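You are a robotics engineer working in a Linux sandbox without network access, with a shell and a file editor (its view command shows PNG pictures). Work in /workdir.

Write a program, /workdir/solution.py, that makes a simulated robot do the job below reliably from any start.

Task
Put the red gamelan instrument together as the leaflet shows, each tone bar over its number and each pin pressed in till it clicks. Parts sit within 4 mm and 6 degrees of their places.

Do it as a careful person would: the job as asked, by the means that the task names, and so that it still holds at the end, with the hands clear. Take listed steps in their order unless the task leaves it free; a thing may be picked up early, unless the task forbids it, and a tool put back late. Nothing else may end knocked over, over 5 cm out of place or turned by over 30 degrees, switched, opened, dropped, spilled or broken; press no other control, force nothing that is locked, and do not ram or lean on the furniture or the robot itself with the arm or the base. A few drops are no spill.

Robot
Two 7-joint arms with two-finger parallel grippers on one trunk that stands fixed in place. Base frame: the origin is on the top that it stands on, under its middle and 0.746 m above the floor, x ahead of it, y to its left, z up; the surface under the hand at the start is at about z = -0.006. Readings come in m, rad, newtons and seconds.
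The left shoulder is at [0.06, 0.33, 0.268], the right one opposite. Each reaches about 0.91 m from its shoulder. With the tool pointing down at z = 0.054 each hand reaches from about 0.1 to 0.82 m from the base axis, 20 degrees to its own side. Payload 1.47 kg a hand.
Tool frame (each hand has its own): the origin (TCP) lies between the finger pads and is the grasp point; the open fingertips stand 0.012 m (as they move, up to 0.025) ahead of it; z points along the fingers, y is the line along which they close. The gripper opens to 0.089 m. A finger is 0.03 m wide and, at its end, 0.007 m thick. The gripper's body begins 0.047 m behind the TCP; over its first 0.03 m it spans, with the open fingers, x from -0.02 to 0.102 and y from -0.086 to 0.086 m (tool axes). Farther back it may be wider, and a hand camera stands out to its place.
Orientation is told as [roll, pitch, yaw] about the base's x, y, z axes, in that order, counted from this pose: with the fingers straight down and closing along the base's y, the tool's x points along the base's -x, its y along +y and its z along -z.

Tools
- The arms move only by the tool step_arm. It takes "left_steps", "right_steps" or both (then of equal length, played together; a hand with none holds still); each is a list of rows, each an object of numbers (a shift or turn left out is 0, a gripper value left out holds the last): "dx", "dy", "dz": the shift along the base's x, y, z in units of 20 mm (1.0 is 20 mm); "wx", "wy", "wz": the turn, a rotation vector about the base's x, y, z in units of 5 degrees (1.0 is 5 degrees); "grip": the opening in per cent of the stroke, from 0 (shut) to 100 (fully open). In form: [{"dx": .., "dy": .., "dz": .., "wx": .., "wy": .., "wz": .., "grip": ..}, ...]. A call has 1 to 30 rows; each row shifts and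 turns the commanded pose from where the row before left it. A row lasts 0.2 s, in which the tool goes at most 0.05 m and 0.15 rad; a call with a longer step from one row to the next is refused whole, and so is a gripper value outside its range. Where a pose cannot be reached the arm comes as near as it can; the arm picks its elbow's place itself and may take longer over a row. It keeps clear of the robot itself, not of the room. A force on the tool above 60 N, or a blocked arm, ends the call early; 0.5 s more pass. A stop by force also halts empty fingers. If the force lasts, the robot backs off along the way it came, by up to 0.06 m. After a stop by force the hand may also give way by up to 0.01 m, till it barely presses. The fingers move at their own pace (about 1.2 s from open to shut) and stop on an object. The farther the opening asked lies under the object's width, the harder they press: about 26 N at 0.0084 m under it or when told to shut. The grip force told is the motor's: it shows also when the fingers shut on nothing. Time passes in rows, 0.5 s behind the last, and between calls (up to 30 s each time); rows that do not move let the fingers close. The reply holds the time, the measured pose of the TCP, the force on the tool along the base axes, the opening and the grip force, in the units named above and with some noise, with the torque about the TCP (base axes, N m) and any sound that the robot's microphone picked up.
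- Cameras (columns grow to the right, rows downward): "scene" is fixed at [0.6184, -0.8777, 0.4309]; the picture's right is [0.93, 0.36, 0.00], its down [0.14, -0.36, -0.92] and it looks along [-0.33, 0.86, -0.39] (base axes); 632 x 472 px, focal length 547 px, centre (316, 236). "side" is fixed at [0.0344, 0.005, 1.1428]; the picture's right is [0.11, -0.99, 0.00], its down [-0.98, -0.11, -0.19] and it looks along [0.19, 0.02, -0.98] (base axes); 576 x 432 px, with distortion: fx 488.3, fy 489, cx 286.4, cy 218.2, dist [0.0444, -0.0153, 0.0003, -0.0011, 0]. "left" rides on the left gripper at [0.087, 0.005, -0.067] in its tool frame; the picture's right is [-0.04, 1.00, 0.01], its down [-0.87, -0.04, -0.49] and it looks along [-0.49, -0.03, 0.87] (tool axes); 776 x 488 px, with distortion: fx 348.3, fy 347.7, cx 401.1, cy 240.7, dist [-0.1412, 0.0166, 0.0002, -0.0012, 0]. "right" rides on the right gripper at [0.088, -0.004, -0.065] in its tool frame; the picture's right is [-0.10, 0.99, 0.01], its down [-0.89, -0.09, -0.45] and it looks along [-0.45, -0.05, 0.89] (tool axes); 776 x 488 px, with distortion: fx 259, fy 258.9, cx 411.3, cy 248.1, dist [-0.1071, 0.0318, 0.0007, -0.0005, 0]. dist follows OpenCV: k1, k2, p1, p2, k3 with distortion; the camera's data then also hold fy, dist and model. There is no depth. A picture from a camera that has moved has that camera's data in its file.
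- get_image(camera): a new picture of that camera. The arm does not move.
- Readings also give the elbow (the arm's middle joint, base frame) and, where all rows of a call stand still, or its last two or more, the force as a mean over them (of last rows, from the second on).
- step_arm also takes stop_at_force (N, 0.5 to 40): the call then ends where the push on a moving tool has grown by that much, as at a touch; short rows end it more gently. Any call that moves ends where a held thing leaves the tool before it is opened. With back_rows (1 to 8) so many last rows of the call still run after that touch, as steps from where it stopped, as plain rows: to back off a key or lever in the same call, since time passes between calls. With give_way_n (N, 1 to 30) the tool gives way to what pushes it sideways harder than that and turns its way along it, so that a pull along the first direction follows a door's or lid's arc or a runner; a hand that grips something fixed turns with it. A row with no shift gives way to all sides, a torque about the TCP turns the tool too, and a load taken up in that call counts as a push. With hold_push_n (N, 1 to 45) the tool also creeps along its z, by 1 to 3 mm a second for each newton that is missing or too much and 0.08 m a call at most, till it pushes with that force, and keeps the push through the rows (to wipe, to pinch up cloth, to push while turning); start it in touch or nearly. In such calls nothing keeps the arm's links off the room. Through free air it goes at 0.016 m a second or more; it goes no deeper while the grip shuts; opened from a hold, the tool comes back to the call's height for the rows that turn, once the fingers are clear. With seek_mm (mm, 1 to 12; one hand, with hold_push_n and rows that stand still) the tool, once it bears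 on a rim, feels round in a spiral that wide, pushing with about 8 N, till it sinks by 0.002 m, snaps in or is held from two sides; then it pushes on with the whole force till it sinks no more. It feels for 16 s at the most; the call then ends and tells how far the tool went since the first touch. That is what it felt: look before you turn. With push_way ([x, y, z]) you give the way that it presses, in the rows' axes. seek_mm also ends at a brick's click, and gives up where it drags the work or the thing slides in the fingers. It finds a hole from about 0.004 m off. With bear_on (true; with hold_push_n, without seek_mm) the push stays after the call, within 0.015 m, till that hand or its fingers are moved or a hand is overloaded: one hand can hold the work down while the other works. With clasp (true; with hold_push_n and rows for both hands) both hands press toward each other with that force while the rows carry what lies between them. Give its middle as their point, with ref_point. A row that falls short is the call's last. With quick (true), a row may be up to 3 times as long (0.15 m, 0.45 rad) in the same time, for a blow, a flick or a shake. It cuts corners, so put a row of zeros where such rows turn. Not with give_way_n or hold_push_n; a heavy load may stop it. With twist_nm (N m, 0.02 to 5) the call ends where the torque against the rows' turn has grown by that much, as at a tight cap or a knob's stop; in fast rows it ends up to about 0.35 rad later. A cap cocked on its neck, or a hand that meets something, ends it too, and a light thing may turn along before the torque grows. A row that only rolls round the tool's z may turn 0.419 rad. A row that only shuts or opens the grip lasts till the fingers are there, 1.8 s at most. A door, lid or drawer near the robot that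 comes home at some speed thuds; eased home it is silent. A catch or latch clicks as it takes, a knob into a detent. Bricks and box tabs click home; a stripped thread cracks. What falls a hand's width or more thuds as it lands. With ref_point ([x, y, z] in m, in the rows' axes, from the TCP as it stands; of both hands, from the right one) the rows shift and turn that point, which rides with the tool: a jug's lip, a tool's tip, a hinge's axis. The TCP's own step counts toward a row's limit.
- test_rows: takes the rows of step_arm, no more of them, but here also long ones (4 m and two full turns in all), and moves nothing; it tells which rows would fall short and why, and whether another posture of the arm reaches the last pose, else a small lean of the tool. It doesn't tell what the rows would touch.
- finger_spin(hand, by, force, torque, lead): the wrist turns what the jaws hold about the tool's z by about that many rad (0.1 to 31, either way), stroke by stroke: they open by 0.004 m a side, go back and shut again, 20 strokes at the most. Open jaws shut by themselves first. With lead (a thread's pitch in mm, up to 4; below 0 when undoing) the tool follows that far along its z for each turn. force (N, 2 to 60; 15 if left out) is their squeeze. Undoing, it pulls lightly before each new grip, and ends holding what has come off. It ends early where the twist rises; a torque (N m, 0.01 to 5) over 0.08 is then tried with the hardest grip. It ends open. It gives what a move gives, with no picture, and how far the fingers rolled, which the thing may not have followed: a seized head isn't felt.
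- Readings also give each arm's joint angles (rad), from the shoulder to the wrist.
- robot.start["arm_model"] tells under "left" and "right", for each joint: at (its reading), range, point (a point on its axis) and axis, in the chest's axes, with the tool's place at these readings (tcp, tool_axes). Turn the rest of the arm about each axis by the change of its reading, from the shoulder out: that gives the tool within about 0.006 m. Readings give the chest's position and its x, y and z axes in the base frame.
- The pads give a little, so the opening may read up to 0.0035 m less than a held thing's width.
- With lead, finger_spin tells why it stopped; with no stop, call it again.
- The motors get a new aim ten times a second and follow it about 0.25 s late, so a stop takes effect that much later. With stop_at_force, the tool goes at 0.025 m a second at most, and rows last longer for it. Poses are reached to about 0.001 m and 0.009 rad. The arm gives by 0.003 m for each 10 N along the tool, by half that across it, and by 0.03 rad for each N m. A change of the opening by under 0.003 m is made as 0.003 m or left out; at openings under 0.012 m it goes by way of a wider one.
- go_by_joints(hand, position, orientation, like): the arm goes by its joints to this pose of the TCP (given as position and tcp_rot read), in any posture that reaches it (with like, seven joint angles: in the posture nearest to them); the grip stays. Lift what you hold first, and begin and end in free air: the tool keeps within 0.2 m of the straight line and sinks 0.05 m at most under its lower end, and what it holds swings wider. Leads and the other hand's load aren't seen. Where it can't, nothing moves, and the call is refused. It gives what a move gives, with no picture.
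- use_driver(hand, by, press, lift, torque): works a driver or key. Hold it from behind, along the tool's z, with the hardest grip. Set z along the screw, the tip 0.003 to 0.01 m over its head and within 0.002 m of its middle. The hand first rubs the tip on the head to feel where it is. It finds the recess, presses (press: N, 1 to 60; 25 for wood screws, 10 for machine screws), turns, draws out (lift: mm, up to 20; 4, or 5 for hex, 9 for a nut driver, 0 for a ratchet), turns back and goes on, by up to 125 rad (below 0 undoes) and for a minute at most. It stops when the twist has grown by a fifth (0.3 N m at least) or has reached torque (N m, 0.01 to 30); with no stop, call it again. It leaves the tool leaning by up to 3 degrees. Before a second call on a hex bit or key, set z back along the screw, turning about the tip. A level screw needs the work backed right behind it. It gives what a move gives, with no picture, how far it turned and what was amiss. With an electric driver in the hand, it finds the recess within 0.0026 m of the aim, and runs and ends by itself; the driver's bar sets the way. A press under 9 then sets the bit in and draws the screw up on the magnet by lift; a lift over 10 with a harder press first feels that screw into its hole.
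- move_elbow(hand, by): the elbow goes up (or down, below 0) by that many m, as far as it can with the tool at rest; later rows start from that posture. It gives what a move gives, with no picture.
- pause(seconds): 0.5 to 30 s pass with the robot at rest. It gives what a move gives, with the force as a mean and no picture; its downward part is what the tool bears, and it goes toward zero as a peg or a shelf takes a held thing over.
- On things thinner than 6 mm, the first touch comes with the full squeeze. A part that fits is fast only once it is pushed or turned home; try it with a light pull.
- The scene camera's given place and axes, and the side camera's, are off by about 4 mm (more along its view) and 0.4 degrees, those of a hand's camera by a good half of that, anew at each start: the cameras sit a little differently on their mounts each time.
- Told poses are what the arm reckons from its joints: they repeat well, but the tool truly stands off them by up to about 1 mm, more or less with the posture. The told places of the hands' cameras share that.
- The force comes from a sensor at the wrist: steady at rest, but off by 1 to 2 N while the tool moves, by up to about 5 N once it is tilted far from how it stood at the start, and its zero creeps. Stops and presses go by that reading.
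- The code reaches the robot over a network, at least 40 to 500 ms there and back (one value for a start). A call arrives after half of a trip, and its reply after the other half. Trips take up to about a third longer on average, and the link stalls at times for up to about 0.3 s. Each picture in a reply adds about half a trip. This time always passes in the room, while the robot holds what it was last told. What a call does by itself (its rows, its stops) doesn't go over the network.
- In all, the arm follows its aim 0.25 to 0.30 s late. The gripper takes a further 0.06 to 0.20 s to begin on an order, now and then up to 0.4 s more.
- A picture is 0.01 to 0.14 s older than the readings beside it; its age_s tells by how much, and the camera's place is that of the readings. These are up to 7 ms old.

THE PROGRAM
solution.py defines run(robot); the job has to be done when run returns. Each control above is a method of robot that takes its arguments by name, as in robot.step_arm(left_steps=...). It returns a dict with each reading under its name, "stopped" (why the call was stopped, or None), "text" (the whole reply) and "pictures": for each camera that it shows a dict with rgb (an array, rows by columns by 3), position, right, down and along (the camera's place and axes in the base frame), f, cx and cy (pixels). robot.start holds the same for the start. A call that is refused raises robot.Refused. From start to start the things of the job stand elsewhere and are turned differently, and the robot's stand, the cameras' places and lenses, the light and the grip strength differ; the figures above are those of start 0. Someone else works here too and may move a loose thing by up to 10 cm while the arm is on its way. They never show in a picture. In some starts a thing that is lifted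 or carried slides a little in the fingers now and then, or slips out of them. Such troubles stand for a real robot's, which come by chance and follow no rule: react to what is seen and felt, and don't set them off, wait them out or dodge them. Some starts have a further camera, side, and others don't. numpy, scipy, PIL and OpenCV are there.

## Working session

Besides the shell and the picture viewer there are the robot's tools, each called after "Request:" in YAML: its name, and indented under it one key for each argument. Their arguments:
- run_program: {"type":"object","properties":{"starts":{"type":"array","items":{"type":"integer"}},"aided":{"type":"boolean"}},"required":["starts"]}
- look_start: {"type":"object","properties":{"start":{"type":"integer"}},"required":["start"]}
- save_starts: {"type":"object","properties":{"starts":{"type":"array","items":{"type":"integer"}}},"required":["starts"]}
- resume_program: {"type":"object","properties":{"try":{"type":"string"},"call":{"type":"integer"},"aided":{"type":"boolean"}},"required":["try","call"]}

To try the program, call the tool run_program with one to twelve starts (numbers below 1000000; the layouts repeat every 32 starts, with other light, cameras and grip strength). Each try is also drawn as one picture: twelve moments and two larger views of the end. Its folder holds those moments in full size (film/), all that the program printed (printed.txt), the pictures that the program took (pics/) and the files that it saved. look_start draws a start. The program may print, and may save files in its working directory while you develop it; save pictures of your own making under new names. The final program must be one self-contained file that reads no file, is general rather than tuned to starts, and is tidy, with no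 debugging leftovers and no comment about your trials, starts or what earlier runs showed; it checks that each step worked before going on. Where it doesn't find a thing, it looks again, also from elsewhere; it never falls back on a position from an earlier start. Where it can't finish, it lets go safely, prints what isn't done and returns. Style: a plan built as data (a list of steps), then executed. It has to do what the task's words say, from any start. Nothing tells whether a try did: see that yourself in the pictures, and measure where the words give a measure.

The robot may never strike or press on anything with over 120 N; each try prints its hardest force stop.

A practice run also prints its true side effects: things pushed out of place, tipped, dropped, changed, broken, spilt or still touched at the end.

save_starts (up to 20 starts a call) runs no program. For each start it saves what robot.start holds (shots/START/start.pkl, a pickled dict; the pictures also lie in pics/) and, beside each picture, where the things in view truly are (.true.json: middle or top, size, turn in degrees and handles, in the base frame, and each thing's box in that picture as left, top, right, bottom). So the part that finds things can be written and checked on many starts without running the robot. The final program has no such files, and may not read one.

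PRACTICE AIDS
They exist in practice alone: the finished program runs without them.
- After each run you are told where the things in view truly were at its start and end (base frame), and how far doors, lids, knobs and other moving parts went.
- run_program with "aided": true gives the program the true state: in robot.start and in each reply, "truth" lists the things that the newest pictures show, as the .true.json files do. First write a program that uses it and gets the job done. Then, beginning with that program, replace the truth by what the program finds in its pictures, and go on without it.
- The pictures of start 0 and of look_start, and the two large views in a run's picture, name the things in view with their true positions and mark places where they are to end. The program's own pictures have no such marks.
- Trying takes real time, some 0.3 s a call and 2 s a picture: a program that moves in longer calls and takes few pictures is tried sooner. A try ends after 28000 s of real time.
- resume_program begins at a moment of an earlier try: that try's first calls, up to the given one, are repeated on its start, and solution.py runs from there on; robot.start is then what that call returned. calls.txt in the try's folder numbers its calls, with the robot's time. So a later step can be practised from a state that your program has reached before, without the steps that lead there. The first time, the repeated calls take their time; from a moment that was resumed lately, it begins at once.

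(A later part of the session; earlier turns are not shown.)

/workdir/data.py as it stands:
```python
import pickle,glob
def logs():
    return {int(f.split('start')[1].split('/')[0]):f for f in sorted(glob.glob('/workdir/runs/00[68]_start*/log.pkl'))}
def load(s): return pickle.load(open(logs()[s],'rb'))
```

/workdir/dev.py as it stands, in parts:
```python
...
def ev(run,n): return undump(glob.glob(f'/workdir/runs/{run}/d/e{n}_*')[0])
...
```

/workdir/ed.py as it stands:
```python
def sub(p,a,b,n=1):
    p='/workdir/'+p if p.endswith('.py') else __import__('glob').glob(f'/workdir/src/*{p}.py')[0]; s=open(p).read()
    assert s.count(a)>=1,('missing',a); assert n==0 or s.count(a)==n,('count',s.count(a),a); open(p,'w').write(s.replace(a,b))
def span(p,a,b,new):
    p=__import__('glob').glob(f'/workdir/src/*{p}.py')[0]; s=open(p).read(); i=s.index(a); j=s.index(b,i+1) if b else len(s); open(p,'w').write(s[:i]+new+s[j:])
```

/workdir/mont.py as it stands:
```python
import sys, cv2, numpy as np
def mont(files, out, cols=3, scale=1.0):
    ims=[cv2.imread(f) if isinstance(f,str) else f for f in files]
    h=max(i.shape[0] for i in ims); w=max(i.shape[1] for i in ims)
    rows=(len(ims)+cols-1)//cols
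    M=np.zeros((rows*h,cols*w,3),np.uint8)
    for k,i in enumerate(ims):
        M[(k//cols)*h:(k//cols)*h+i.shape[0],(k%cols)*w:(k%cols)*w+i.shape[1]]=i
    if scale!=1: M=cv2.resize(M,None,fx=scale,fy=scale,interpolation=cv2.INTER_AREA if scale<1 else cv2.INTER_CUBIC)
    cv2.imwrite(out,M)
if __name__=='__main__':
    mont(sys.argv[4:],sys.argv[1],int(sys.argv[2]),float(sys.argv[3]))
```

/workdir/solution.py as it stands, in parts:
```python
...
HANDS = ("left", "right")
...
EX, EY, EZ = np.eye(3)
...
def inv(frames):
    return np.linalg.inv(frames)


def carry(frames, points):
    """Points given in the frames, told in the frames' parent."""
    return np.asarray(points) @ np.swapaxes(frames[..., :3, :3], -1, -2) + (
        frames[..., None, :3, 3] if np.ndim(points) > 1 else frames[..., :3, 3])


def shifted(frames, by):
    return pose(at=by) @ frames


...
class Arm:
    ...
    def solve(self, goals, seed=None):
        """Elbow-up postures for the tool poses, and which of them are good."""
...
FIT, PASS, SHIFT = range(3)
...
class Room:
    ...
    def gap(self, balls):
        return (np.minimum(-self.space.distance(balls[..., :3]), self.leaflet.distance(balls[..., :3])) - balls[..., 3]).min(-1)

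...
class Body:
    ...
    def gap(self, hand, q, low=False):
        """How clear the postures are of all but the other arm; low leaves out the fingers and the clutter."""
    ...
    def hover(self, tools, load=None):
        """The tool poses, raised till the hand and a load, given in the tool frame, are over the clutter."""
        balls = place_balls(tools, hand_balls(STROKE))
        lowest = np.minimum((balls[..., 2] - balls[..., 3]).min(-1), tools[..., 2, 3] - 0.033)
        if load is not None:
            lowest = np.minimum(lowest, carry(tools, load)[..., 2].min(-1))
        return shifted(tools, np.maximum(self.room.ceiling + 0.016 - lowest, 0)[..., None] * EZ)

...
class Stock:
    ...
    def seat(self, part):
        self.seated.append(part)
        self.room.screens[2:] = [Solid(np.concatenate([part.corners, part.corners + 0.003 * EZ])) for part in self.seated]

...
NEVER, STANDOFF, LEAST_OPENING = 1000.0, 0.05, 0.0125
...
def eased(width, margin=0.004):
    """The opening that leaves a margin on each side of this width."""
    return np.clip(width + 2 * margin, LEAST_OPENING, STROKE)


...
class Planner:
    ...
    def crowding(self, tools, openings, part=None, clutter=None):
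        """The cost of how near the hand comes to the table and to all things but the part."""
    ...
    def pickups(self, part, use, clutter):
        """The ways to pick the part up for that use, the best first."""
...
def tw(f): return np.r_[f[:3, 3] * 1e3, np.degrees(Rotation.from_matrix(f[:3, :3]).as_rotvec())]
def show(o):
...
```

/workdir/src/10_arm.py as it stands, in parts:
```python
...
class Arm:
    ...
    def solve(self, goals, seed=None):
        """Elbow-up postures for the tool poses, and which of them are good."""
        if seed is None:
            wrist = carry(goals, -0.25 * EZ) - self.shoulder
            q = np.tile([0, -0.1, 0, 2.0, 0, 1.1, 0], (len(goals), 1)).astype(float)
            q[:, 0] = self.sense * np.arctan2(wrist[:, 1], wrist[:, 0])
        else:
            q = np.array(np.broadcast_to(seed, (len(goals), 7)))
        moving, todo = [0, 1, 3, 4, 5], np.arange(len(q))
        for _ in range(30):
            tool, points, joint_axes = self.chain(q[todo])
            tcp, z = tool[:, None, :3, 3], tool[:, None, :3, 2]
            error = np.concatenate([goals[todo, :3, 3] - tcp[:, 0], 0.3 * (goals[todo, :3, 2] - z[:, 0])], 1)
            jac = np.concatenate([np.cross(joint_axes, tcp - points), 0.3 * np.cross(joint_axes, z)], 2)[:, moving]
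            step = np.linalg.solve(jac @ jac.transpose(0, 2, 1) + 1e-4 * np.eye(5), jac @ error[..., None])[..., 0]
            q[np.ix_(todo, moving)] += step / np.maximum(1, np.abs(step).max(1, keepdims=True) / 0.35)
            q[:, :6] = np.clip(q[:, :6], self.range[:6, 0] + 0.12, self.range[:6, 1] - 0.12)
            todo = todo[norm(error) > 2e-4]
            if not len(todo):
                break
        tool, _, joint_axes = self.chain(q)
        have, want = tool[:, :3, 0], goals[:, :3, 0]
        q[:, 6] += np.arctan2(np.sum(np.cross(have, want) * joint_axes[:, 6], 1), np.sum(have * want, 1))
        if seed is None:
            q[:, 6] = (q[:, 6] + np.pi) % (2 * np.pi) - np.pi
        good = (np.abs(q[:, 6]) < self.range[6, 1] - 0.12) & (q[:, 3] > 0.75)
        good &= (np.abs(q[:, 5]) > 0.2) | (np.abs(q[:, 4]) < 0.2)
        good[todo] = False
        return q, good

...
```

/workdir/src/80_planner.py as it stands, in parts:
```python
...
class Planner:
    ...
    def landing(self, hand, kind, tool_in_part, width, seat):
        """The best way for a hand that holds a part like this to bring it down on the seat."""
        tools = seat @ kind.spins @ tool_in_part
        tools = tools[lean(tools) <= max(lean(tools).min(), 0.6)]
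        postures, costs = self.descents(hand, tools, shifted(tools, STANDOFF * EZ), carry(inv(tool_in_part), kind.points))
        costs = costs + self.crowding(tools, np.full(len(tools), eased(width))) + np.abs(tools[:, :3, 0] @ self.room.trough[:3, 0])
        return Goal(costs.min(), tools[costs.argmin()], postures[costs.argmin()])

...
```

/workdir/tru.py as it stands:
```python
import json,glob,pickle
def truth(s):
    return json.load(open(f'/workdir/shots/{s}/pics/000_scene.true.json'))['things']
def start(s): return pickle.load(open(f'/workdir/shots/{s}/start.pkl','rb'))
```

```bash
cd /workdir && cat tap.py dev.py; ls exp runs
```

```text
# ======================= development tap (never in the final file) =======================
import pickle, time, os, sys, io, traceback, types
np.set_printoptions(precision=1, suppress=True, linewidth=200)
G = globals(); D = types.SimpleNamespace(n=0, t=0, log=None, job=None, plan=None, ev=0, truth=None, t0=time.time())
def say(*a):
    if D.log: print(f"[{D.n} {D.t:.0f}s]", *a, file=D.log, flush=True)
    else: print(*a)
class Pk(pickle.Pickler):
    def persistent_id(self, o):
        if isinstance(o, View): return ('view', o.path, o.frame.tolist(), getattr(o, 'gains', None), o.depth.astype(np.float16).tobytes())
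        if isinstance(o, Kind): return ('kind', o.name, float(o.scale))
        if isinstance(o, Tap): return ('robot',)
        if isinstance(o, (Way, Goal, Step)): return ('tuple', type(o).__name__, tuple(o))
        if isinstance(o, type) and G.get(o.__name__) is o and o.__name__ in OWN: return ('class', o.__name__)
OWN = 'Part Room Body Stock Planner Job Arm Solid Clutter'.split()
KINDS, VIEWS = {}, {}
def plan_of(scale):
    if scale not in KINDS: KINDS[scale] = _build_plan(scale)
    return KINDS[scale]
_build_plan = build_plan
def build_plan(scale): return plan_of(float(scale))
class Un(pickle.Unpickler):
    def persistent_load(self, p):
        if p[0] == 'view':
            if p[1] not in VIEWS:
                cam, pic = pickle.load(open(p[1], 'rb')); pic['rgb'] = cv2.imdecode(pic['rgb'], 1)
                v = View.__new__(View); _view_init(v, cam, pic, [], MAST[:1]); v.path = p[1]; v.raw = pic['rgb']
                v.correct(inv(v.frame) @ np.array(p[2]), np.ones(3) if p[3] is None else p[3])
                v.depth = np.frombuffer(p[4], np.float16).astype(float).reshape(v.depth.shape); VIEWS[p[1]] = v
            return VIEWS[p[1]]
        if p[0] == 'kind': return next(s.kind for s in plan_of(p[2]) if s.kind.name == p[1])
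        if p[0] == 'tuple': return G[p[1]](*p[2]) if len(p[2]) == len(G[p[1]]._fields) else p[2]
        return G[p[1]] if p[0] == 'class' else None
def dump(o, f):
    import gzip
    with gzip.open(f, 'wb', 1) as h: Pk(h).dump(o)
def undump(f):
    import gzip
    return Un(gzip.open(f, 'rb')).load()
_view_init, _correct = View.__init__, View.correct
def view_init(self, camera, picture, solids, balls):
    _view_init(self, camera, picture, solids, balls)
    if D.log:
        self.path = f'{D.dir}/v{D.n}.pkl'; pickle.dump((camera, dict(picture, rgb=cv2.imencode('.png', picture['rgb'], [cv2.IMWRITE_PNG_COMPRESSION, 1])[1])), open(f'd/v{D.n}.pkl', 'wb'))
def correct(self, fix, gains): self.gains = np.array(gains).tolist(); _correct(self, fix, gains)
View.__init__, View.correct = view_init, correct
class Halt(BaseException): pass
class Tap:
    def __init__(s, robot): s.robot, s.start, s.Refused = robot, robot.start, robot.Refused
    def __getattr__(s, name):
        def f(**k):
            D.n += 1
            try: r = getattr(s.robot, name)(**k)
            except s.Refused as e: say('REFUSED', name, k, e); raise
            if r.get('truth'): D.truth = r['truth']
            if name == 'get_image':
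                for h, load in (D.job.body.loads.items() if hasattr(D.job, 'stock') and r.get('truth') else []):
                    if load and h == k['camera']:
                        T = D.job.body.tool(h); mid = {'pin': (0, -17, 0), 'scroll': (-11, 25, 0)}.get(load.kind.name, (0, 0, 0)); c = carry(T @ load.frame, np.array(mid) * MM * load.kind.scale)
                        t = min(r['truth'], key=lambda t: norm(t['centre'] - c))
                        if norm(t['centre'] - c) < 0.05: say('   . HELD', load.kind.name, (t['centre'] - c) @ T[:3, :3] * 1e3, 'tilt', t.get('tilt'))
                return r
            D.t = r['time']; h = k.get('hand') or ('left' if 'left_steps' in k else 'right')
            extra = {a: b for a, b in r.items() if not a.startswith(('left', 'right', 'chest', 'head')) and a not in ('time', 'text', 'pictures', 'truth') and b}
            rows = k.get(h + '_steps', [])
            d = np.sum([[w.get(a, 0) * 20 for a in ('dx', 'dy', 'dz')] for w in rows], 0) if rows else ''
            say('   .', h[0], name[:2], d, *[f'{a[:9]}={b}' for a, b in k.items() if np.isscalar(b) and a != 'hand'], 'p', np.array(r[h + '_position']) * 1e3, 'F', np.array(r[h + '_contact_force']),
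                f"w {r[h + '_gripper_width'] * 1e3:.1f}", *['TOUCH' if 'as much as was asked' in str(b) else f'{a}: {b}' for a, b in extra.items() if not a.startswith('stopped ')])
            if extra: print(D.n, r['text'], file=open('texts.txt', 'a'))
            if D.t > OPT.get('until', 1e9): raise Halt
            return r
        return f
def tw(f): return np.r_[f[:3, 3] * 1e3, np.degrees(Rotation.from_matrix(f[:3, :3]).as_rotvec())]
def show(o):
    if isinstance(o, Part): return f'<{o.kind.name} {o.centre * 1e3} {o.score:.2f}>'
    if isinstance(o, Way): return f'Way({o.cost:.1f} {o.hand} ' + (f"use {o.grasp['use']} c {o.grasp['cost']:.1f} w {o.grasp['width'] * 1e3:.0f} o {o.opening * 1e3:.0f})" if o.hand else ')')
    if isinstance(o, Goal): return f'Goal({o.cost:.1f} lean {np.degrees(lean(o.tool)):.0f})'
    if isinstance(o, Step): return o.task
    if isinstance(o, Kind): return o.name
    if isinstance(o, (list, tuple)): return ' '.join(filter(None, map(show, o)))
    if isinstance(o, (str, bool, np.bool_)): return str(o)
    if isinstance(o, float): return f'{o:.4g}'
    return ''
def watch(cls, name, save=False, before=None, after=None):
    if not hasattr(cls, name): return
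    inner = getattr(cls, name)
    def f(self, *a, **k):
        tag = ''
        if save and D.log: D.ev += 1; tag = f'e{D.ev}'; dump(dict(job=D.job, args=a, n=D.n, truth=D.truth), f'd/{tag}_{name}.gz')
        pre = before(self, *a) if before else None; t = time.process_time(); A = show(a)
        if name in ('carry_out', 'pick_up', 'hand_over', 'insert', 'press', 'set_down'): say('>>', name, tag, A)
        try: r = inner(self, *a, **k)
        except Setback as e: say('!!', name, tag, e); raise
        if name not in ('carry_out', 'pick_up', 'hand_over', 'insert', 'press', 'set_down'):
            say(name, tag, A, '->', after(self, pre, r, *a) if after else show(r), f'({time.process_time() - t:.1f}s)')
        return r
    setattr(cls, name, f)
def install():
    for n in ('carry_out', 'pick_up', 'hand_over', 'insert', 'set_down'): watch(Job, n, True)
    watch(Job, 'press'); watch(Stock, 'take_stock', True); watch(Planner, 'choose', True); watch(Stock, 'sits', True); watch(Stock, 'seen_near', False, None, lambda s, p, r, k, f, v: None if r is None else tw(inv(f) @ r))
    watch(Job, 'measure_load', True, lambda s, h, *a: s.body.loads[h].frame, lambda s, p, r, h, *a: f'{tw(pose(at=-0.018 * EZ) @ s.body.loads[h].frame @ inv(p) @ pose(at=0.018 * EZ))} {s.body.loads[h].score:.2f}')
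    watch(Room, 'drift', False, None, lambda s, p, r, *a: tw(inv(s.trough) @ r @ s.trough))
_run, _job_init = run, Job.__init__
def job_init(self, robot): D.job = self; _job_init(self, robot)
Job.__init__ = job_init
def run(robot):
    os.makedirs('d', exist_ok=True); D.log = open('log.txt', 'w'); D.dir = '/workdir/runs/' + os.path.basename(os.getcwd()) + '/d'; install(); tap = Tap(robot)
    say(os.getcwd())
    try:
        if OPT.get('resume'):
            c = undump(OPT['resume']); job = D.job = c['job']; job.body.robot = tap; D.n = c['n']
            job.body.call('pause', seconds=0.5)
            if OPT.get('code'): exec(OPT["code"], dict(G, job=job, c=c, plan=build_plan(job.room.scale), robot=tap))
            else: work(job, build_plan(job.room.scale))
        else: _run(tap)
    except Halt: print('halted')
    except Exception: traceback.print_exc(file=D.log); D.log.flush(); print(traceback.format_exc()[-600:]); dump(dict(job=D.job, n=D.n), 'd/crash.gz')
    import resource
    print(f'real {time.time() - D.t0:.0f} cpu {time.process_time():.0f} sim {D.t:.0f} calls {D.n} MB {resource.getrusage(0).ru_maxrss // 1000}')
import glob,pickle,sys,time
from data import *
from mont import mont
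_src=''.join(open(f).read() for f in sorted(glob.glob('/workdir/src/*.py')))+'\nOPT = {}\n'+open('/workdir/tap.py').read()
open('/tmp/all.py','w').write(_src); exec(compile(_src,'/tmp/all.py','exec'))
def ev(run,n): return undump(glob.glob(f'/workdir/runs/{run}/d/e{n}_*')[0])
def evs(run,name): return sorted(glob.glob(f'/workdir/runs/{run}/d/e*_{name}.gz'),key=lambda f:(f.split('/')[3],int(f.split('/e')[-1].split('_')[0])))
np.set_printoptions(precision=3,suppress=True,linewidth=170)
def tool_of(st,h): return pose(Rotation.from_euler('xyz',st[h+'_tcp_rot']).as_matrix()@TOOL_DOWN,st[h+'_position'])
def views_of(s):
    L=load(s); st0=pickle.load(open(f'/workdir/shots/{s}/start.pkl','rb')); arms={h:Arm(h,st0) for h in HANDS}; out=[]
    for p in L:
        st=p['state']; h=p['cam']; o=OTHER[h]
        balls=np.concatenate([MAST]+[a.column for a in arms.values()]+[arms[k].link_balls(np.array([st[k+'_joint angles']]))[0] for k in HANDS]+[place_balls(tool_of(st,o),hand_balls(0.089))])
        v=View(h,p,[Solid(carry(tool_of(st,h),b)) for b in hand_boxes(st[h+'_gripper_width'],0.003)],balls); v.tag=p['tag']; v.raw=p['rgb']; v.state=st; out.append(v)
    import tru
    return out,tru.truth(s)
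def draw(v,segs,scale=2,col=(255,255,255),im=None):
    if im is None: im=cv2.resize(np.ascontiguousarray(v.rgb[...,::-1].astype(np.uint8)),None,fx=scale,fy=scale,interpolation=cv2.INTER_CUBIC)
    P=((v.project(segs)+0.5)*scale-0.5)*16
    for (a,b),ok in zip(P.astype(int),v.sees(segs.mean(1))):
        if ok and a.min()>0 and b.min()>0: cv2.line(im,tuple(a),tuple(((a+b)//2)),col,1,cv2.LINE_AA,4)
    return im
def crop(v,im,p,r,scale=2,out=None):
    c=v.project(np.asarray(p))*scale; r=int(r/norm(p-v.eye)*v.focal[0]*scale)
    c=cv2.getRectSubPix(im,(2*r,2*r),tuple(np.clip(c,0,np.array(im.shape[1::-1])-1).astype(float)))
    return c if out is None else cv2.resize(c,(out,out),interpolation=cv2.INTER_CUBIC if out>2*r else cv2.INTER_AREA)
def quick_cal(V,t):
    sc=t['size'][0]/0.49; yaw=np.radians(t['yaw'])
    F=pose(turn(EZ,yaw),[*t['centre'][:2],t['foot_top_z'][0]+0.0555*sc])@pose(at=[0,0.025*sc,0])
    def model(p,v):
        k=5+6*HANDS.index(v.camera)
        return carry(v.frame@inv(nudge(p[k:k+6]))@inv(v.frame)@F@pose(turn(EZ,p[3])*(sc+p[4]),p[:3]),TROUGH.segments)
    m=[2*MM,2*MM,3*MM,.005,.005,.005]
    p,q=fit_edges(V,model,TROUGH.paint.tint,[.01,.01,.01,.03,.002]+m+m,[8,6,4,3,2,2])
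    for v in V: k=5+6*HANDS.index(v.camera); v.frame=v.frame@nudge(p[k:k+6])
    return F@pose(turn(EZ,p[3]),p[:3]),sc+p[4]
def plane(v,F,sc,xr,yr,res,step=None):
    xs=np.arange(xr[0],xr[1],res); ys=np.arange(yr[1],yr[0],-res)
    X=carry(F,np.stack([*np.meshgrid(xs,ys),np.zeros((len(ys),len(xs)))],-1)*MM*sc); uv=v.project(X).astype(np.float32)
    im=cv2.remap(np.ascontiguousarray(v.raw[...,::-1]),uv[...,0],uv[...,1],cv2.INTER_CUBIC)
    if step:
        for x in np.arange(np.ceil(xr[0]/step)*step,xr[1],step):
            c=int(round((x-xr[0])/res)); im[::5,min(c,im.shape[1]-1)]=255; cv2.putText(im,f'{x:.0f}',(c,10),0,0.35,(0,255,255),1)
        for y in np.arange(np.ceil(yr[0]/step)*step,yr[1],step):
            r=int(round((yr[1]-y)/res)); im[min(r,im.shape[0]-1),::5]=255; cv2.putText(im,f'{y:.0f}',(0,r),0,0.35,(0,255,255),1)
    return im
import os
def prepared(s):
    f=f'/tmp/prep{s}.pkl'
    if os.path.exists(f):
        D,tr,F,sc=pickle.load(open(f,'rb')); V=[]
        for d in D:
            v=View.__new__(View); v.__dict__.update(d); v.rgb=cv2.GaussianBlur(v.raw.astype(np.float32),(0,0),0.6); v.log=np.log(v.rgb+12); V.append(v)
        return V,tr,F,sc
    import tru
    V,tr=views_of(s); room=Room(); O=[v for v in V if v.tag=='over']; room.find_trough(O); room.find_furniture(O,[Arm(h,tru.start(s)) for h in HANDS])
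    for v in V: v.block(room.screens)
    room.calibrate(V); F,sc=room.trough,room.scale
    pickle.dump(([{k:x for k,x in v.__dict__.items() if k not in('rgb','log')} for v in V],tr,F,sc),open(f,'wb')); return V,tr,F,sc
def pic(run,n):
    return cv2.imdecode(pickle.load(open(f'/workdir/runs/{run}/d/v{n}.pkl','rb'))[1]['rgb'],1)[...,::-1].copy()
def over(v,parts,scale=1,im=None,col=(255,0,255)):
    for p in parts: im=draw(v,p.kind.shape.edges(p.frame,v.eye),scale,col,im)
    return im
def raw_view(run,n,job):
    cam,p=pickle.load(open(f'/workdir/runs/{run}/d/v{n}.pkl','rb')); p['rgb']=cv2.imdecode(p['rgb'],1); v=View(cam,p,[],MAST[:1]); v.raw=p['rgb']
    if cam in job.room.camera_fixes: v.correct(*job.room.camera_fixes[cam])
    return v
exp:
c1.py
e2.py
e3.py
e4.py
e5.py
lib.py
ml.py
mock.py
pk.py
plan_all.py
pp.py
t1.py
t2.py
t3.py
t4.py
t5.py
t6.py
t7.py
t8.py
t9.py
x.py

runs:
003_start0
004_start19
005_start10
006_start15
006_start19
006_start26
006_start9
007_start7
008_start0
008_start10
008_start12
008_start14
008_start17
008_start18
008_start2
008_start22
008_start28
008_start29
008_start31
008_start7
009_start0
009_start12
009_start2
009_start28
010_start2
011_start12
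011_start2
011_start9
012_start9
013_start0
013_start12
013_start2
013_start9
```

View /workdir/start0/pics/000_side.png

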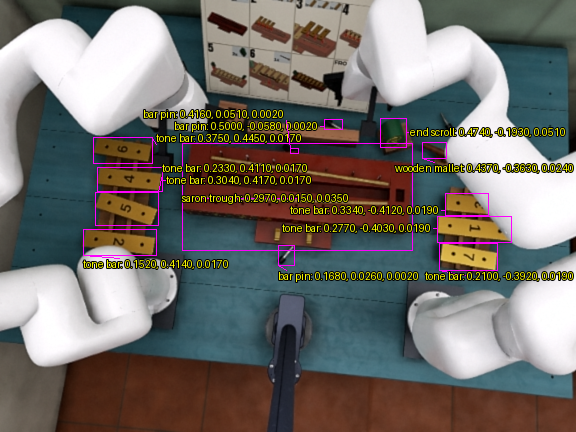

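```bash
cd /workdir && cat exp/plan_all.py exp/mock.py; ls runs/013_start12 runs/013_start12/film; df -h . | tail -1; grep -v '   \. ' runs/013_start12/log.txt | head -30 | cut -c1-200
```

```text
# plans picks on all layouts from the true poses
from dev import *
import tru
exec(open('/workdir/exp/mock.py').read().split('for n in range(32)')[0])
tot={}
for n in ([int(a) for a in sys.argv[1:]] or range(32)):
    m=Mock(n); job=Job(m); room=job.room; T=tru.truth(n); t=T[0]; t0=time.time()
    room.scale=sc=t['size'][0]/.49; room.table_z=t['foot_top_z'][0]; room.trough=pose(turn(EZ,t['yaw']*DEGREE),[*t['centre'][:2],room.table_z+.0555*sc])@pose(at=.025*sc*EY)
    room.table=pose(at=room.trough[:3,3]+[.015,0,-.055]); room.space=Solid(carry(room.table, box((-1.1,.42), (-0.95,.73), (-1, 2)))); room.leaflet=Solid(carry(room.trough,np.concatenate([box((-.18,.18),(.26,.4),[-.06]),box((-.18,.18),[.41],[.21])])))
    room.fixtures=[Solid(carry(room.trough,sc*c)) for c in trough_boxes()]+[room.leaflet]+[Solid(box((-0.078, 0.078), (-0.078, 0.078), (-0.03, 0.012)) + [*arm.shoulder[:2], 0]) for arm in job.body.arms.values()]
    plan=build_plan(sc); P=[]
    for i,t in enumerate(T[1:16]):
        st=plan[[0,1,2,3,4,5,6,14,15,16,7,13,10,9,11][i]]; R=turn(EZ,t['yaw']*DEGREE); mid=np.zeros(3)
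        if i in(7,8): R=R if t['tilt']>45 else R@UPRIGHT; mid=np.array([-11,25,0])*MM*sc
        if i==9: R=R@turn(EZ,-np.pi/2)
        P.append((Part(st.kind,pose(R,t['centre']-R@mid)),st))
    job.stock.loose=[p for p,_ in P]; s=''
    for p,st in P:
        w=job.planner.choose(p,room.place(st.seat),None)
        s+=' NONE' if not w.hand else f" {w.hand[0]}{'FPS'[w.grasp['use']]}{w.cost:.0f}"+('/%d'%np.degrees(lean(p.frame@w.grasp['tool'])+.001) if lean(p.frame@w.grasp['tool'])>.05 else '')
        if not w.hand and os.environ.get('WHY'):
            b=job.body; g=p.kind.grasps; g=g[lean(p.frame@g['tool'])<0.8]; tools=p.frame@g['tool']; c=job.planner.crowding(tools,eased(g['width']),p); tools=tools[c<NEVER]
            print(' ',n,show(p),len(g),len(tools))
            for h in HANDS:
                if not len(tools): break
                o=[]; alls=True
                for T_ in (b.hover(backed(tools,STANDOFF)),backed(tools,STANDOFF),tools):
                    q,ok=b.arms[h].solve(T_); gp=b.gap(h,q,len(o)>0); o.append(f'{ok.sum()} {(ok&(gp>.004)).sum()} {1e3*np.max(gp[ok],initial=-1):.0f}'); alls=alls&ok&(gp>.004)
                print('    ',h,o,alls.sum())
        if isinstance(p.kind,Bar): job.stock.loose.remove(p); job.stock.seat(Part(p.kind,room.place(st.seat)))
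    print(n,s,f'({time.time()-t0:.0f}s)',flush=True)
# kinematic mock: checks that all moves of the survey can be planned on all layouts
from dev import *
import tru
class Mock:
    class Refused(Exception): pass
    def __init__(s,n):
        s.start=tru.start(n); s.r={k:v for k,v in s.start.items()}; s.arms={h:Arm(h,s.start) for h in HANDS}; s.t=0; s.n=0; s.r['stopped']=None
    def set(s,h,q):
        T=s.arms[h].chain(q[None])[0][0]; s.r=dict(s.r); s.r[h+'_joint angles']=q; s.r[h+'_position']=T[:3,3]; s.r[h+'_tcp_rot']=Rotation.from_matrix(T[:3,:3]@TOOL_DOWN).as_euler('xyz'); return s.r
    def go_by_joints(s,hand,like,**k): s.n+=1; s.t+=1.7+1.15*np.abs(np.array(like)-s.r[hand+'_joint angles']).max(); return s.set(hand,np.array(like))
    def get_image(s,camera): return {'pictures':s.start['pictures']}
    def step_arm(s,**k):
        h='left' if 'left_steps' in k else 'right'; rows=k[h+'_steps']; T=tool_of(s.r,h)
        d=np.sum([[w.get(a,0) for a in ('dx','dy','dz','wx','wy','wz')] for w in rows],0)
        T=pose(Rotation.from_rotvec(d[3:]*5*DEGREE).as_matrix()@T[:3,:3],T[:3,3]+d[:3]*.02); q,ok=s.arms[h].solve(T[None],np.array(s.r[h+'_joint angles'])); s.t+=.5+.2*len(rows)
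        return s.set(h,q[0])
for n in range(32):
    m=Mock(n); job=Job(m); room=job.room; t=tru.truth(n)[0]; job.body.look=lambda c:None; t0=time.time()
    def ft(v): room.scale=t['size'][0]/.49; room.table_z=t['foot_top_z'][0]; room.trough=pose(turn(EZ,t['yaw']*DEGREE),[t['centre'][0]+.025,t['centre'][1],room.table_z+.0555])
    def ff(v,a):
        room.table=pose(at=room.trough[:3,3]+[.015,0,-.055]); room.space=Solid(carry(room.table, box((-1.1,.42), (-0.95,.73), (-1, 2)))); room.leaflet=Solid(carry(room.trough,np.concatenate([box((-.22,.22),(.22,.4),[-.06]),box((-.22,.22),[.39],[.23])]))); room.fixtures=[room.leaflet]; del v[3:]
    room.find_trough=ft; room.find_furniture=ff; room.calibrate=lambda v:0
    try: job.stock.measure_room()
    except Setback as e: print('FAIL',e)
    print(n,m.n,round(m.t),round(time.time()-t0,1),end=' | ',flush=True)
runs/013_start12:
calls.txt
d
film
film.png
log.txt
pics
printed.txt
solution.py
texts.txt

runs/013_start12/film:
00_0s.png
01_30s.png
02_96s.png
03_138s.png
04_199s.png
05_280s.png
06_435s.png
07_609s.png
08_798s.png
09_940s.png
10_1098s.png
11_1278s.png
/dev/vda        252G  5.9G   76G   8% /
[0 0s] /workdir/runs/013_start12
[41 53s] take_stock e1 tone bar 1 -> <tone bar 4 [296.6 562.2  22.8] 0.83> <tone bar 1 [199.3 564.4  22.7] 0.79> <tone bar 6 [397.5 562.4  21.8] 0.76> <tone bar 3 [ 277.9 -207.    24.8] 0.75> <tone ba
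[41 53s] take_stock e2 pin -> <pin [396.6  49.2   5.8] 0.96> <pin [480.8 212.5   5.8] 0.92> <pin [494.8 145.2   5.8] 0.91> <pin [396.1 162.6   5.8] 0.90> <pin [101.6 100.8   5.8] 0.88> <pin [484.7 361
[41 53s] take_stock e3 scroll -> <scroll [ 567.4 -120.2   17.4] 0.74> <scroll [573.8 498.3  17.4] 0.69> (2.6s)
[41 53s] take_stock e4 mallet -> <mallet [ 118.4 -114.2   11.9] 0.72> (2.1s)
[41 53s] >> carry_out e5 lay tone bar 1 over its number
[47 85s] take_stock e6 tone bar 1 0.07 -> <tone bar 1 [198.9 564.5  22.3] 0.93> <tone bar 2 [148.2 586.1  22.2] 0.93> (1.1s)
[47 85s] choose e7 <tone bar 1 [198.9 564.5  22.3] 0.93> -> Way(12.3 left use 2 c 0.0 w 35 o 47) (0.4s)
[47 85s] >> pick_up e8 <tone bar 1 [198.9 564.5  22.3] 0.93> Way(12.3 left use 2 c 0.0 w 35 o 47)
[55 104s] >> set_down e9 left
[67 126s] take_stock e10 tone bar 1 0.07 -> <tone bar 1 [159.9  -0.    2.5] 0.93> (0.8s)
[67 126s] choose e11 <tone bar 1 [159.9  -0.    2.5] 0.93> -> Way(12.1 left use 2 c 0.0 w 35 o 47) (0.5s)
[67 126s] >> pick_up e12 <tone bar 1 [159.9  -0.    2.5] 0.93> Way(12.1 left use 2 c 0.0 w 35 o 47)
[75 143s] >> set_down e13 left
[87 163s] take_stock e14 tone bar 1 0.07 -> <tone bar 1 [159.6   1.1   2.5] 0.93> (0.8s)
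[87 163s] choose e15 <tone bar 1 [159.6   1.1   2.5] 0.93> -> Way(12.1 left use 2 c 0.0 w 35 o 47) (0.5s)
[87 163s] >> pick_up e16 <tone bar 1 [159.6   1.1   2.5] 0.93> Way(12.1 left use 2 c 0.0 w 35 o 47)
[95 180s] >> set_down e17 left
[106 199s] take_stock e18 tone bar 1 0.07 -> <tone bar 1 [159.7   1.1   2.5] 0.93> (0.8s)
[106 199s] choose e19 <tone bar 1 [159.7   1.1   2.5] 0.93> -> Way(12.1 left use 2 c 0.0 w 35 o 47) (0.4s)
[106 199s] >> pick_up e20 <tone bar 1 [159.7   1.1   2.5] 0.93> Way(12.1 left use 2 c 0.0 w 35 o 47)
[114 216s] >> set_down e21 left
[118 227s] !! carry_out e5 no tone bar 1 could be fetched
[119 228s] >> carry_out e22 lay tone bar 1 over its number
[125 234s] take_stock e23 tone bar 1 0.07 -> <tone bar 1 [160.    0.7   2.5] 0.93> (0.9s)
[125 234s] choose e24 <tone bar 1 [160.    0.7   2.5] 0.93> -> Way(12.1 left use 2 c 0.0 w 35 o 47) (0.5s)
[125 234s] >> pick_up e25 <tone bar 1 [160.    0.7   2.5] 0.93> Way(12.1 left use 2 c 0.0 w 35 o 47)
[133 252s] >> set_down e26 left
[144 271s] take_stock e27 tone bar 1 0.07 -> <tone bar 1 [159.3   0.8   2.5] 0.93> (0.8s)
[144 271s] choose e28 <tone bar 1 [159.3   0.8   2.5] 0.93> -> Way(12.1 left use 2 c 0.0 w 35 o 47) (0.5s)
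```

```bash
cd /workdir && cat > exp/x.py <<'E'
from dev import *
c=ev('013_start12',7); job=c['job']; part,seat,cl=c['args']; b=job.body
print(tw(job.room.trough), job.room.scale, [a.shoulder for a in b.arms.values()], b.arms['left'].range)
ways=job.planner.pickups(part,FIT,cl); print(show(ways))
for w in ways[:4]:
    tools=(seat@w.grasp['tool'])[None]; so=shifted(tools,STANDOFF*EZ)
    print(tw(tools[0]),job.planner.crowding(tools,np.array([eased(w.grasp['width'])])))
    for h in HANDS:
      for T in (b.hover(so,carry(inv(w.grasp['tool']),part.kind.points)),so,tools):
        q,ok=b.arms[h].solve(T); print('  ',h,q,ok,b.gap(h,q),b.gap(h,q,True))
E
./py exp/x.py; diff <(sed -n '/^def tip_reach/,/^class Arm/p' runs/011_start12/solution.py) <(sed -n '/^def tip_reach/,/^class Arm/p' solution.py); grep -n "pinches(FIT, y=(0, -11" runs/011_start12/solution.py
```

```text
[292.339 182.768  50.503   0.      0.    -86.871] 0.9311686689685261 [array([0.06 , 0.33 , 0.268]), array([ 0.06 , -0.33 ,  0.268])] [[-3.054  3.054]
 [-2.025  2.059]
 [-3.054  3.054]
 [-0.052  3.159]
 [-3.054  3.054]
 [-1.658  3.107]
 [-3.054  3.054]]
Way(0.3 left use 0 c 0.0 w 35 o 47) Way(0.6 left use 0 c 0.3 w 35 o 47) Way(0.7 left use 0 c 0.0 w 35 o 41) Way(0.7 left use 0 c 0.4 w 35 o 47) Way(0.8 left use 0 c 0.3 w 35 o 47) Way(1.0 left use 0 c 0.7 w 35 o 47) Way(1.0 left use 0 c 0.3 w 35 o 41) Way(1.0 left use 0 c 0.3 w 35 o 41)
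[283.495 344.55   79.568 179.933   4.914   0.   ] [0.262]
   left [[-0.065 -0.895  0.     2.894  0.     1.142 -0.011]] [ True] [0.03] [0.083]
   left [[-0.065 -0.819  0.     2.992 -0.     0.969 -0.011]] [ True] [-0.014] [0.083]
   left [[-0.065 -0.655  0.     3.039 -0.     0.723 -0.011]] [False] [-0.051] [0.083]
   right [[1.251 1.183 0.    0.353 0.    1.6   1.196]] [False] [0.029] [0.029]
   right [[1.251 1.088 0.    0.652 0.    1.402 1.196]] [False] [-0.014] [0.033]
   right [[1.251 1.096 0.    0.78  0.    1.266 1.196]] [ True] [-0.064] [0.036]
[273.268 343.99   79.568 179.933   4.914   0.   ] [0.262]
   left [[-0.066 -0.952  0.     2.918  0.     1.176 -0.011]] [ True] [0.03] [0.074]
   left [[-0.066 -0.882  0.     3.019 -0.     1.005 -0.011]] [ True] [-0.014] [0.074]
   left [[-0.066 -0.728  0.     3.039 -0.     0.762 -0.011]] [False] [-0.037] [0.083]
   right [[1.264 1.145 0.    0.422 0.    1.575 1.21 ]] [False] [0.02] [0.02]
   right [[1.264 1.045 0.    0.729 0.    1.367 1.21 ]] [False] [-0.014] [0.023]
   right [[1.264 1.065 0.    0.836 0.    1.241 1.21 ]] [ True] [-0.064] [0.027]
[283.495 344.55   79.568 179.933   4.914   0.   ] [0.262]
   left [[-0.065 -0.895  0.     2.894  0.     1.142 -0.011]] [ True] [0.03] [0.083]
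   left [[-0.065 -0.819  0.     2.992 -0.     0.969 -0.011]] [ True] [-0.014] [0.083]
   left [[-0.065 -0.655  0.     3.039 -0.     0.723 -0.011]] [False] [-0.051] [0.083]
   right [[1.251 1.183 0.    0.353 0.    1.6   1.196]] [False] [0.029] [0.029]
   right [[1.251 1.088 0.    0.652 0.    1.402 1.196]] [False] [-0.014] [0.033]
   right [[1.251 1.096 0.    0.78  0.    1.266 1.196]] [ True] [-0.064] [0.036]
[283.495 344.55   80.965 179.933   4.914   0.   ] [0.13]
   left [[-0.065 -0.895  0.     2.894  0.     1.142 -0.011]] [ True] [0.03] [0.083]
   left [[-0.065 -0.823  0.     2.989 -0.     0.975 -0.011]] [ True] [-0.013] [0.083]
   left [[-0.065 -0.661  0.     3.039 -0.     0.73  -0.011]] [False] [-0.05] [0.083]
   right [[1.251 1.183 0.    0.353 0.    1.6   1.196]] [False] [0.029] [0.029]
   right [[1.251 1.089 0.    0.646 0.    1.407 1.196]] [False] [-0.013] [0.033]
   right [[1.251 1.095 0.    0.778 0.    1.269 1.196]] [ True] [-0.063] [0.036]
694:            [self.pinches(FIT, y=(0, -11, 11), depth=[3]), self.pinches(SHIFT, y=(0, -22, 22, -40, 40), depth=(3, 1.5))]
```

```bash
cd /workdir && cat > /tmp/e.py <<'E'
from ed import *
sub('arm',"self.range[:6, 0] + 0.12, self.range[:6, 1] - 0.12","self.range[:6, 0] + 0.03, self.range[:6, 1] - 0.03")
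sub('arm',"(q[:, 3] > 0.75)\n","(q[:, 3] > 0.55)\n")
sub('planner'," + np.abs(tools[:, :3, 0] @ self.room.trough[:3, 0])","\n        costs = costs + isinstance(kind, Pin) * np.abs(tools[:, :3, 0] @ self.room.trough[:3, 0])")
E
PYTHONPATH=. python3 /tmp/e.py; (WHY=1 ./py exp/plan_all.py $(seq 0 15) > /tmp/a.txt & WHY=1 ./py exp/plan_all.py $(seq 16 31) > /tmp/b.txt; wait); cat /tmp/a.txt /tmp/b.txt
```

```text
0  rF1 lF5/28 rF1 lF0 lF4/15 lF0 rF5/28 lP1 rF0 rF0 lP1 rP2/10 lP1 rP1 rS7 (5s)
1  lS13 lF1 lF1 lF1 lF1 lF1 rF0 lF0 rP1 rF0 lS4 rP1 lP1 lP2 rP1 (6s)
2  rF1 lF0 rF5/15 lF1 rF1 rF1 rF1 lP1 rS12 rF3 lP2 lP2/10 lP2 lP3/10 rP2 (6s)
  3 <pin [637.428 481.528   1.   ] 1.00> 3020 0
3  lF1 lF1 rF0 rF1 lF1 lF1 lF1 lF0 rP1 rF1 lS4 lS5 NONE lP1 rP1 (9s)
4  lF0 rF0 lF1 lF5/15 lF0 rF0 rF6/28 lF0 rP1 rF0 lP1 lP2 rP1 rS5 rP1 (5s)
5  lF5/15 lF1 lF1 lF1 lF1 lF1 lF1 lS12 lP1 rF0 rS6 rS4 lP1 rP1 lP2 (8s)
6  rF1 lF1 lF1 rF0 rF1 lF1 lF1 lS12 rS12 rF1 lS4 lP2/10 lP1 lP1 lP1 (6s)
7  lF5/15 lF0 rF0 rF5/15 lF1 lF1 rF7/40 lP1 rP1 rF0 rP1 rP1 lP1 rP1 lS5 (6s)
8  lF1 rF0 lF1 lF5/15 lF1 lF1 rF5/15 lS12 rP1 rF0 lP1 lP1 lP1 rP1 lS4 (6s)
9  rF1 rF1 rF1 lF1 rF5/15 lF5/28 rF1 lF0 rS14/25 rF1 rS5 rP2 rP2 rP1 rP1 (6s)
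  10 <pin [99.489  2.423  6.   ] 1.00> 3020 1044
     left ['937 840 30', '892 132 29', '777 2 5'] 1
     right ['936 839 30', '879 132 29', '739 1 5'] 1
10  lF1 lF6/40 rF0 rF0 lF4/15 rF5/15 lF0 lP1 rF0 rF1 lP1 NONE lP2 rS4 lP1 (6s)
  11 <pin [185.93  306.295   1.   ] 1.00> 3020 861
     left ['610 93 30', '79 43 46', '4 3 17'] 3
     right ['800 0 -9', '800 77 17', '804 59 19'] 0
11  lF1 lF1 lF1 lF1 lF1 lF1 rF0 lS12 lP1 rF0 NONE lP2 rS5 lP2 lP2 (7s)
12  lF1 lF1 rF1 lF1 lF1 lF1 lF1 lS12 lP1 rF1/10 lS4 rP1 rP1 rS4 lP1 (7s)
  13 <pin [  76.283 -218.095    1.   ] 1.00> 3020 720
     left ['674 0 -1', '667 30 24', '667 28 35'] 0
     right ['539 54 30', '38 30 44', '33 10 23'] 10
13  rF1 lF0 lF0 rF0 rF1 rF1 rF1 lP1 rF0 rF3 rP1 lP1 rS5 NONE rP3/10 (6s)
14  lF0 rF1 lF0 rF5/15 rF1 rF1 rF5/15 rF0 rS12 rF0 rP1 lP2/10 lP1 rP1 rP1 (5s)
15  lF1 rF0 lF1 rF0 lF1 lF1 rF0 lS12 rP1 rF0 lP1 lP2 lP1 rP1 lP1 (5s)
16  lF0 rF1 lF5/15 rF1 rF0 lF0 rF1 lF0 rS12 rF0 lP2 lP3/12 rS4 lP1 lP1 (6s)
  17 <scroll [ 171.654 -285.566   10.   ] 1.00> 104 66
     left ['43 0 -55', '44 0 -13', '47 0 0'] 0
     right ['58 3 9', '4 4 23', '2 1 7'] 0
17  lF1 rF0 rF0 lF0 lF0 rF1 rF1 lP1 NONE rF0 rP3 lP1 lP4/10 lS4 rP2 (7s)
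18  lF1 lF1 lF5/15 lF1 lF1 lF5/15 lF1 lS12 rP1 rF0 lS5 rP2 rP2 lP2 rP2 (7s)
19  rF1 lF7/40 rF1 rF1 rF1 rF1 rF1 lP1 rF0 rF3 lS5 lS4 rP1 rP3/12 rS4 (7s)
20  rF0 lF1 rF1 lF5/15 lF1 lF7/40 rF0 lS16/25 rF0 rF0 rP3/10 lP2 rP2 lS5 lP2 (5s)
21  lF1 rF0 lF1 lF1 rF0 lF0 rF5/28 lP2 rP1 rF0 rP1 lP2 lP2 rP1 lP1 (5s)
  22 <tone bar 5 [ 174. -287.   23.] 1.00> 176 176
     left ['40 0 -28', '60 0 -0', '62 6 5'] 0
     right ['176 32 24', '72 32 23', '32 0 -2'] 0
22  lF1 lF1 lF1 lF1 NONE rF5/28 lF5/15 lS12 rS13/25 rF1 rS4 lP2 rP1 lP2 rP1 (6s)
23  lF1 lF1 lF5/15 rF0 lF1 lF1 lF1 lS12 rF0 rF1 lP2 lP1 rP4 rP1 lP2 (5s)
  24 <pin [152.518 296.711   2.   ] 1.00> 3020 122
     left ['88 1 10', '0 0 -1000', '0 0 -1000'] 0
     right ['109 0 -43', '109 0 -12', '109 0 -12'] 0
24  lF1 lF1 lF1 lF1 lF1 lF1 rF1 lS12 rP1 lF0 rP2 lP2 NONE lS4 lP2/10 (6s)
25  lF0 lF6/28 rF1 rF1 lF1 rS16/15 rF1 lF0 rS12 rF1 lP1 rP1 lP1 rP1 lP3/12 (5s)
26  rS12 lF1 rF0 lF1 lF2 lF1 rF0 lS12 lP1 lF1 lS4 lP1 lP4/12 lP4 rP1 (6s)
27  rF1 lF0 lF0 lF5/28 lF0 rF1 rS16/15 lF0 rS12 rF3 lS4 rS5 lP1 lP1 lP1 (7s)
28  lF1 lF1 rF1 rF1 lF1 rF0 lF1 lS12 rP1 rF1 rP3/20 rP1 lP1 rP2 lS4 (6s)
29  lF1 rF1 lF1 lF1 lF6/28 rF1 rF5/28 lS13/25 rF0 rF0 lP1 rP1 lS4 rS4 lS4 (7s)
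30  rF1 lF5/15 rF1 rF1 rF1 rF1 rF1 lF0 rF0 rF0 lP1 rP1 rP1 lP1 rP1 (4s)
31  lF1 rF5/15 lF1 rF1 rF6/28 lF1 lF1 lS12 rP1 rF0 lS4 lP1 lP1 rP1 lP1 (6s)
```

```bash
cd /workdir && cat mont.py | head -30; cat tru.py cam.py | head -60; ls shots/24/pics shots/17/pics shots/22/pics shots/3/pics shots/10/pics
```

```text
import sys, cv2, numpy as np
def mont(files, out, cols=3, scale=1.0):
    ims=[cv2.imread(f) if isinstance(f,str) else f for f in files]
    h=max(i.shape[0] for i in ims); w=max(i.shape[1] for i in ims)
    rows=(len(ims)+cols-1)//cols
    M=np.zeros((rows*h,cols*w,3),np.uint8)
    for k,i in enumerate(ims):
        M[(k//cols)*h:(k//cols)*h+i.shape[0],(k%cols)*w:(k%cols)*w+i.shape[1]]=i
    if scale!=1: M=cv2.resize(M,None,fx=scale,fy=scale,interpolation=cv2.INTER_AREA if scale<1 else cv2.INTER_CUBIC)
    cv2.imwrite(out,M)
if __name__=='__main__':
    mont(sys.argv[4:],sys.argv[1],int(sys.argv[2]),float(sys.argv[3]))
import json,glob,pickle
def truth(s):
    return json.load(open(f'/workdir/shots/{s}/pics/000_scene.true.json'))['things']
def start(s): return pickle.load(open(f'/workdir/shots/{s}/start.pkl','rb'))
import numpy as np, cv2, json
def load(path):
    p=json.load(open(path.replace('.png','.json'))); p['rgb']=cv2.imread(path)[...,::-1].copy(); return p
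def proj(p,X):
    X=np.asarray(X,float); R=np.array([p['right'],p['down'],p['along']]); c=(X-np.array(p['position']))@R.T
    z=np.maximum(c[...,2],1e-4); x=c[...,0]/z; y=c[...,1]/z
    k1,k2,p1,p2,k3=p.get('dist',[0]*5); r2=x*x+y*y; bad=(c[...,2]<0.01)|(r2>6); r2=np.minimum(r2,6); g=1+k1*r2+k2*r2**2+k3*r2**3
    u=p['f']*(x*g+2*p1*x*y+p2*(r2+2*x*x))+p['cx']; v=p.get('fy',p['f'])*(y*g+p1*(r2+2*y*y)+2*p2*x*y)+p['cy']
    return np.stack([np.where(bad,-1e4,u),np.where(bad,-1e4,v)],-1)
def top(p,z,x0,x1,y0,y1,res):
    xs=np.arange(x1,x0,-res); ys=np.arange(y1,y0,-res)
    X=np.stack([*np.meshgrid(xs,ys,indexing='ij'),np.full((len(xs),len(ys)),z)],-1)
    uv=proj(p,X).astype(np.float32)
    return cv2.remap(p['rgb'],uv[...,0],uv[...,1],cv2.INTER_LINEAR)
def grid(im,x0,x1,y0,y1,res,step):
    im=im.copy()
    for x in np.arange(np.ceil(x0/step)*step,x1,step):
        r=int(round((x1-x)/res)); im[min(r,im.shape[0]-1),::3]=255; cv2.putText(im,f'{x:.2f}',(0,r),0,0.4,(255,255,0),1)
    for y in np.arange(np.ceil(y0/step)*step,y1,step):
        c=int(round((y1-y)/res)); im[::3,min(c,im.shape[1]-1)]=255; cv2.putText(im,f'{y:.2f}',(c,10),0,0.4,(255,255,0),1)
    return im
def plane(p,o,ex,ey,xr,yr,res,step=None):
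    """view of plane o+x ex+y ey; x right, y up; units mm"""
    xs=np.arange(xr[0],xr[1],res); ys=np.arange(yr[1],yr[0],-res)
    X=np.array(o)+1e-3*(xs[None,:,None]*np.array(ex)+ys[:,None,None]*np.array(ey))
    uv=proj(p,X).astype(np.float32)
    im=cv2.remap(np.ascontiguousarray(p['rgb'][...,::-1]),uv[...,0],uv[...,1],cv2.INTER_CUBIC)
    if step:
        for x in np.arange(np.ceil(xr[0]/step)*step,xr[1],step):
            c=int(round((x-xr[0])/res)); im[::5,min(c,im.shape[1]-1)]=255; cv2.putText(im,f'{x:.0f}',(c,10),0,0.35,(0,255,255),1)
        for y in np.arange(np.ceil(yr[0]/step)*step,yr[1],step):
            r=int(round((yr[1]-y)/res)); im[min(r,im.shape[0]-1),::5]=255; cv2.putText(im,f'{y:.0f}',(0,r),0,0.35,(0,255,255),1)
    return im
shots/10/pics:
000_left.json
000_left.png
000_left.true.json
000_right.json
000_right.png
000_right.true.json
000_scene.json
000_scene.png
000_scene.true.json
000_side.json
000_side.png
000_side.true.json

shots/17/pics:
000_left.json
000_left.png
000_left.true.json
000_right.json
000_right.png
000_right.true.json
000_scene.json
000_scene.png
000_scene.true.json
000_side.json
000_side.png
000_side.true.json

shots/22/pics:
000_left.json
000_left.png
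000_left.true.json
000_right.json
000_right.png
000_right.true.json
000_scene.json
000_scene.png
000_scene.true.json
000_side.json
000_side.png
000_side.true.json

shots/24/pics:
000_left.json
000_left.png
000_left.true.json
000_right.json
000_right.png
000_right.true.json
000_scene.json
000_scene.png
000_scene.true.json
000_side.json
000_side.png
000_side.true.json

shots/3/pics:
000_left.json
000_left.png
000_left.true.json
000_right.json
000_right.png
000_right.true.json
000_scene.json
000_scene.png
000_scene.true.json
000_side.json
000_side.png
000_side.true.json
```

```bash
cd /workdir && python3 mont.py v/a.png 3 1.0 shots/{24,17,22,3,10,13}/pics/000_side.png
```

```text
(no output)
```

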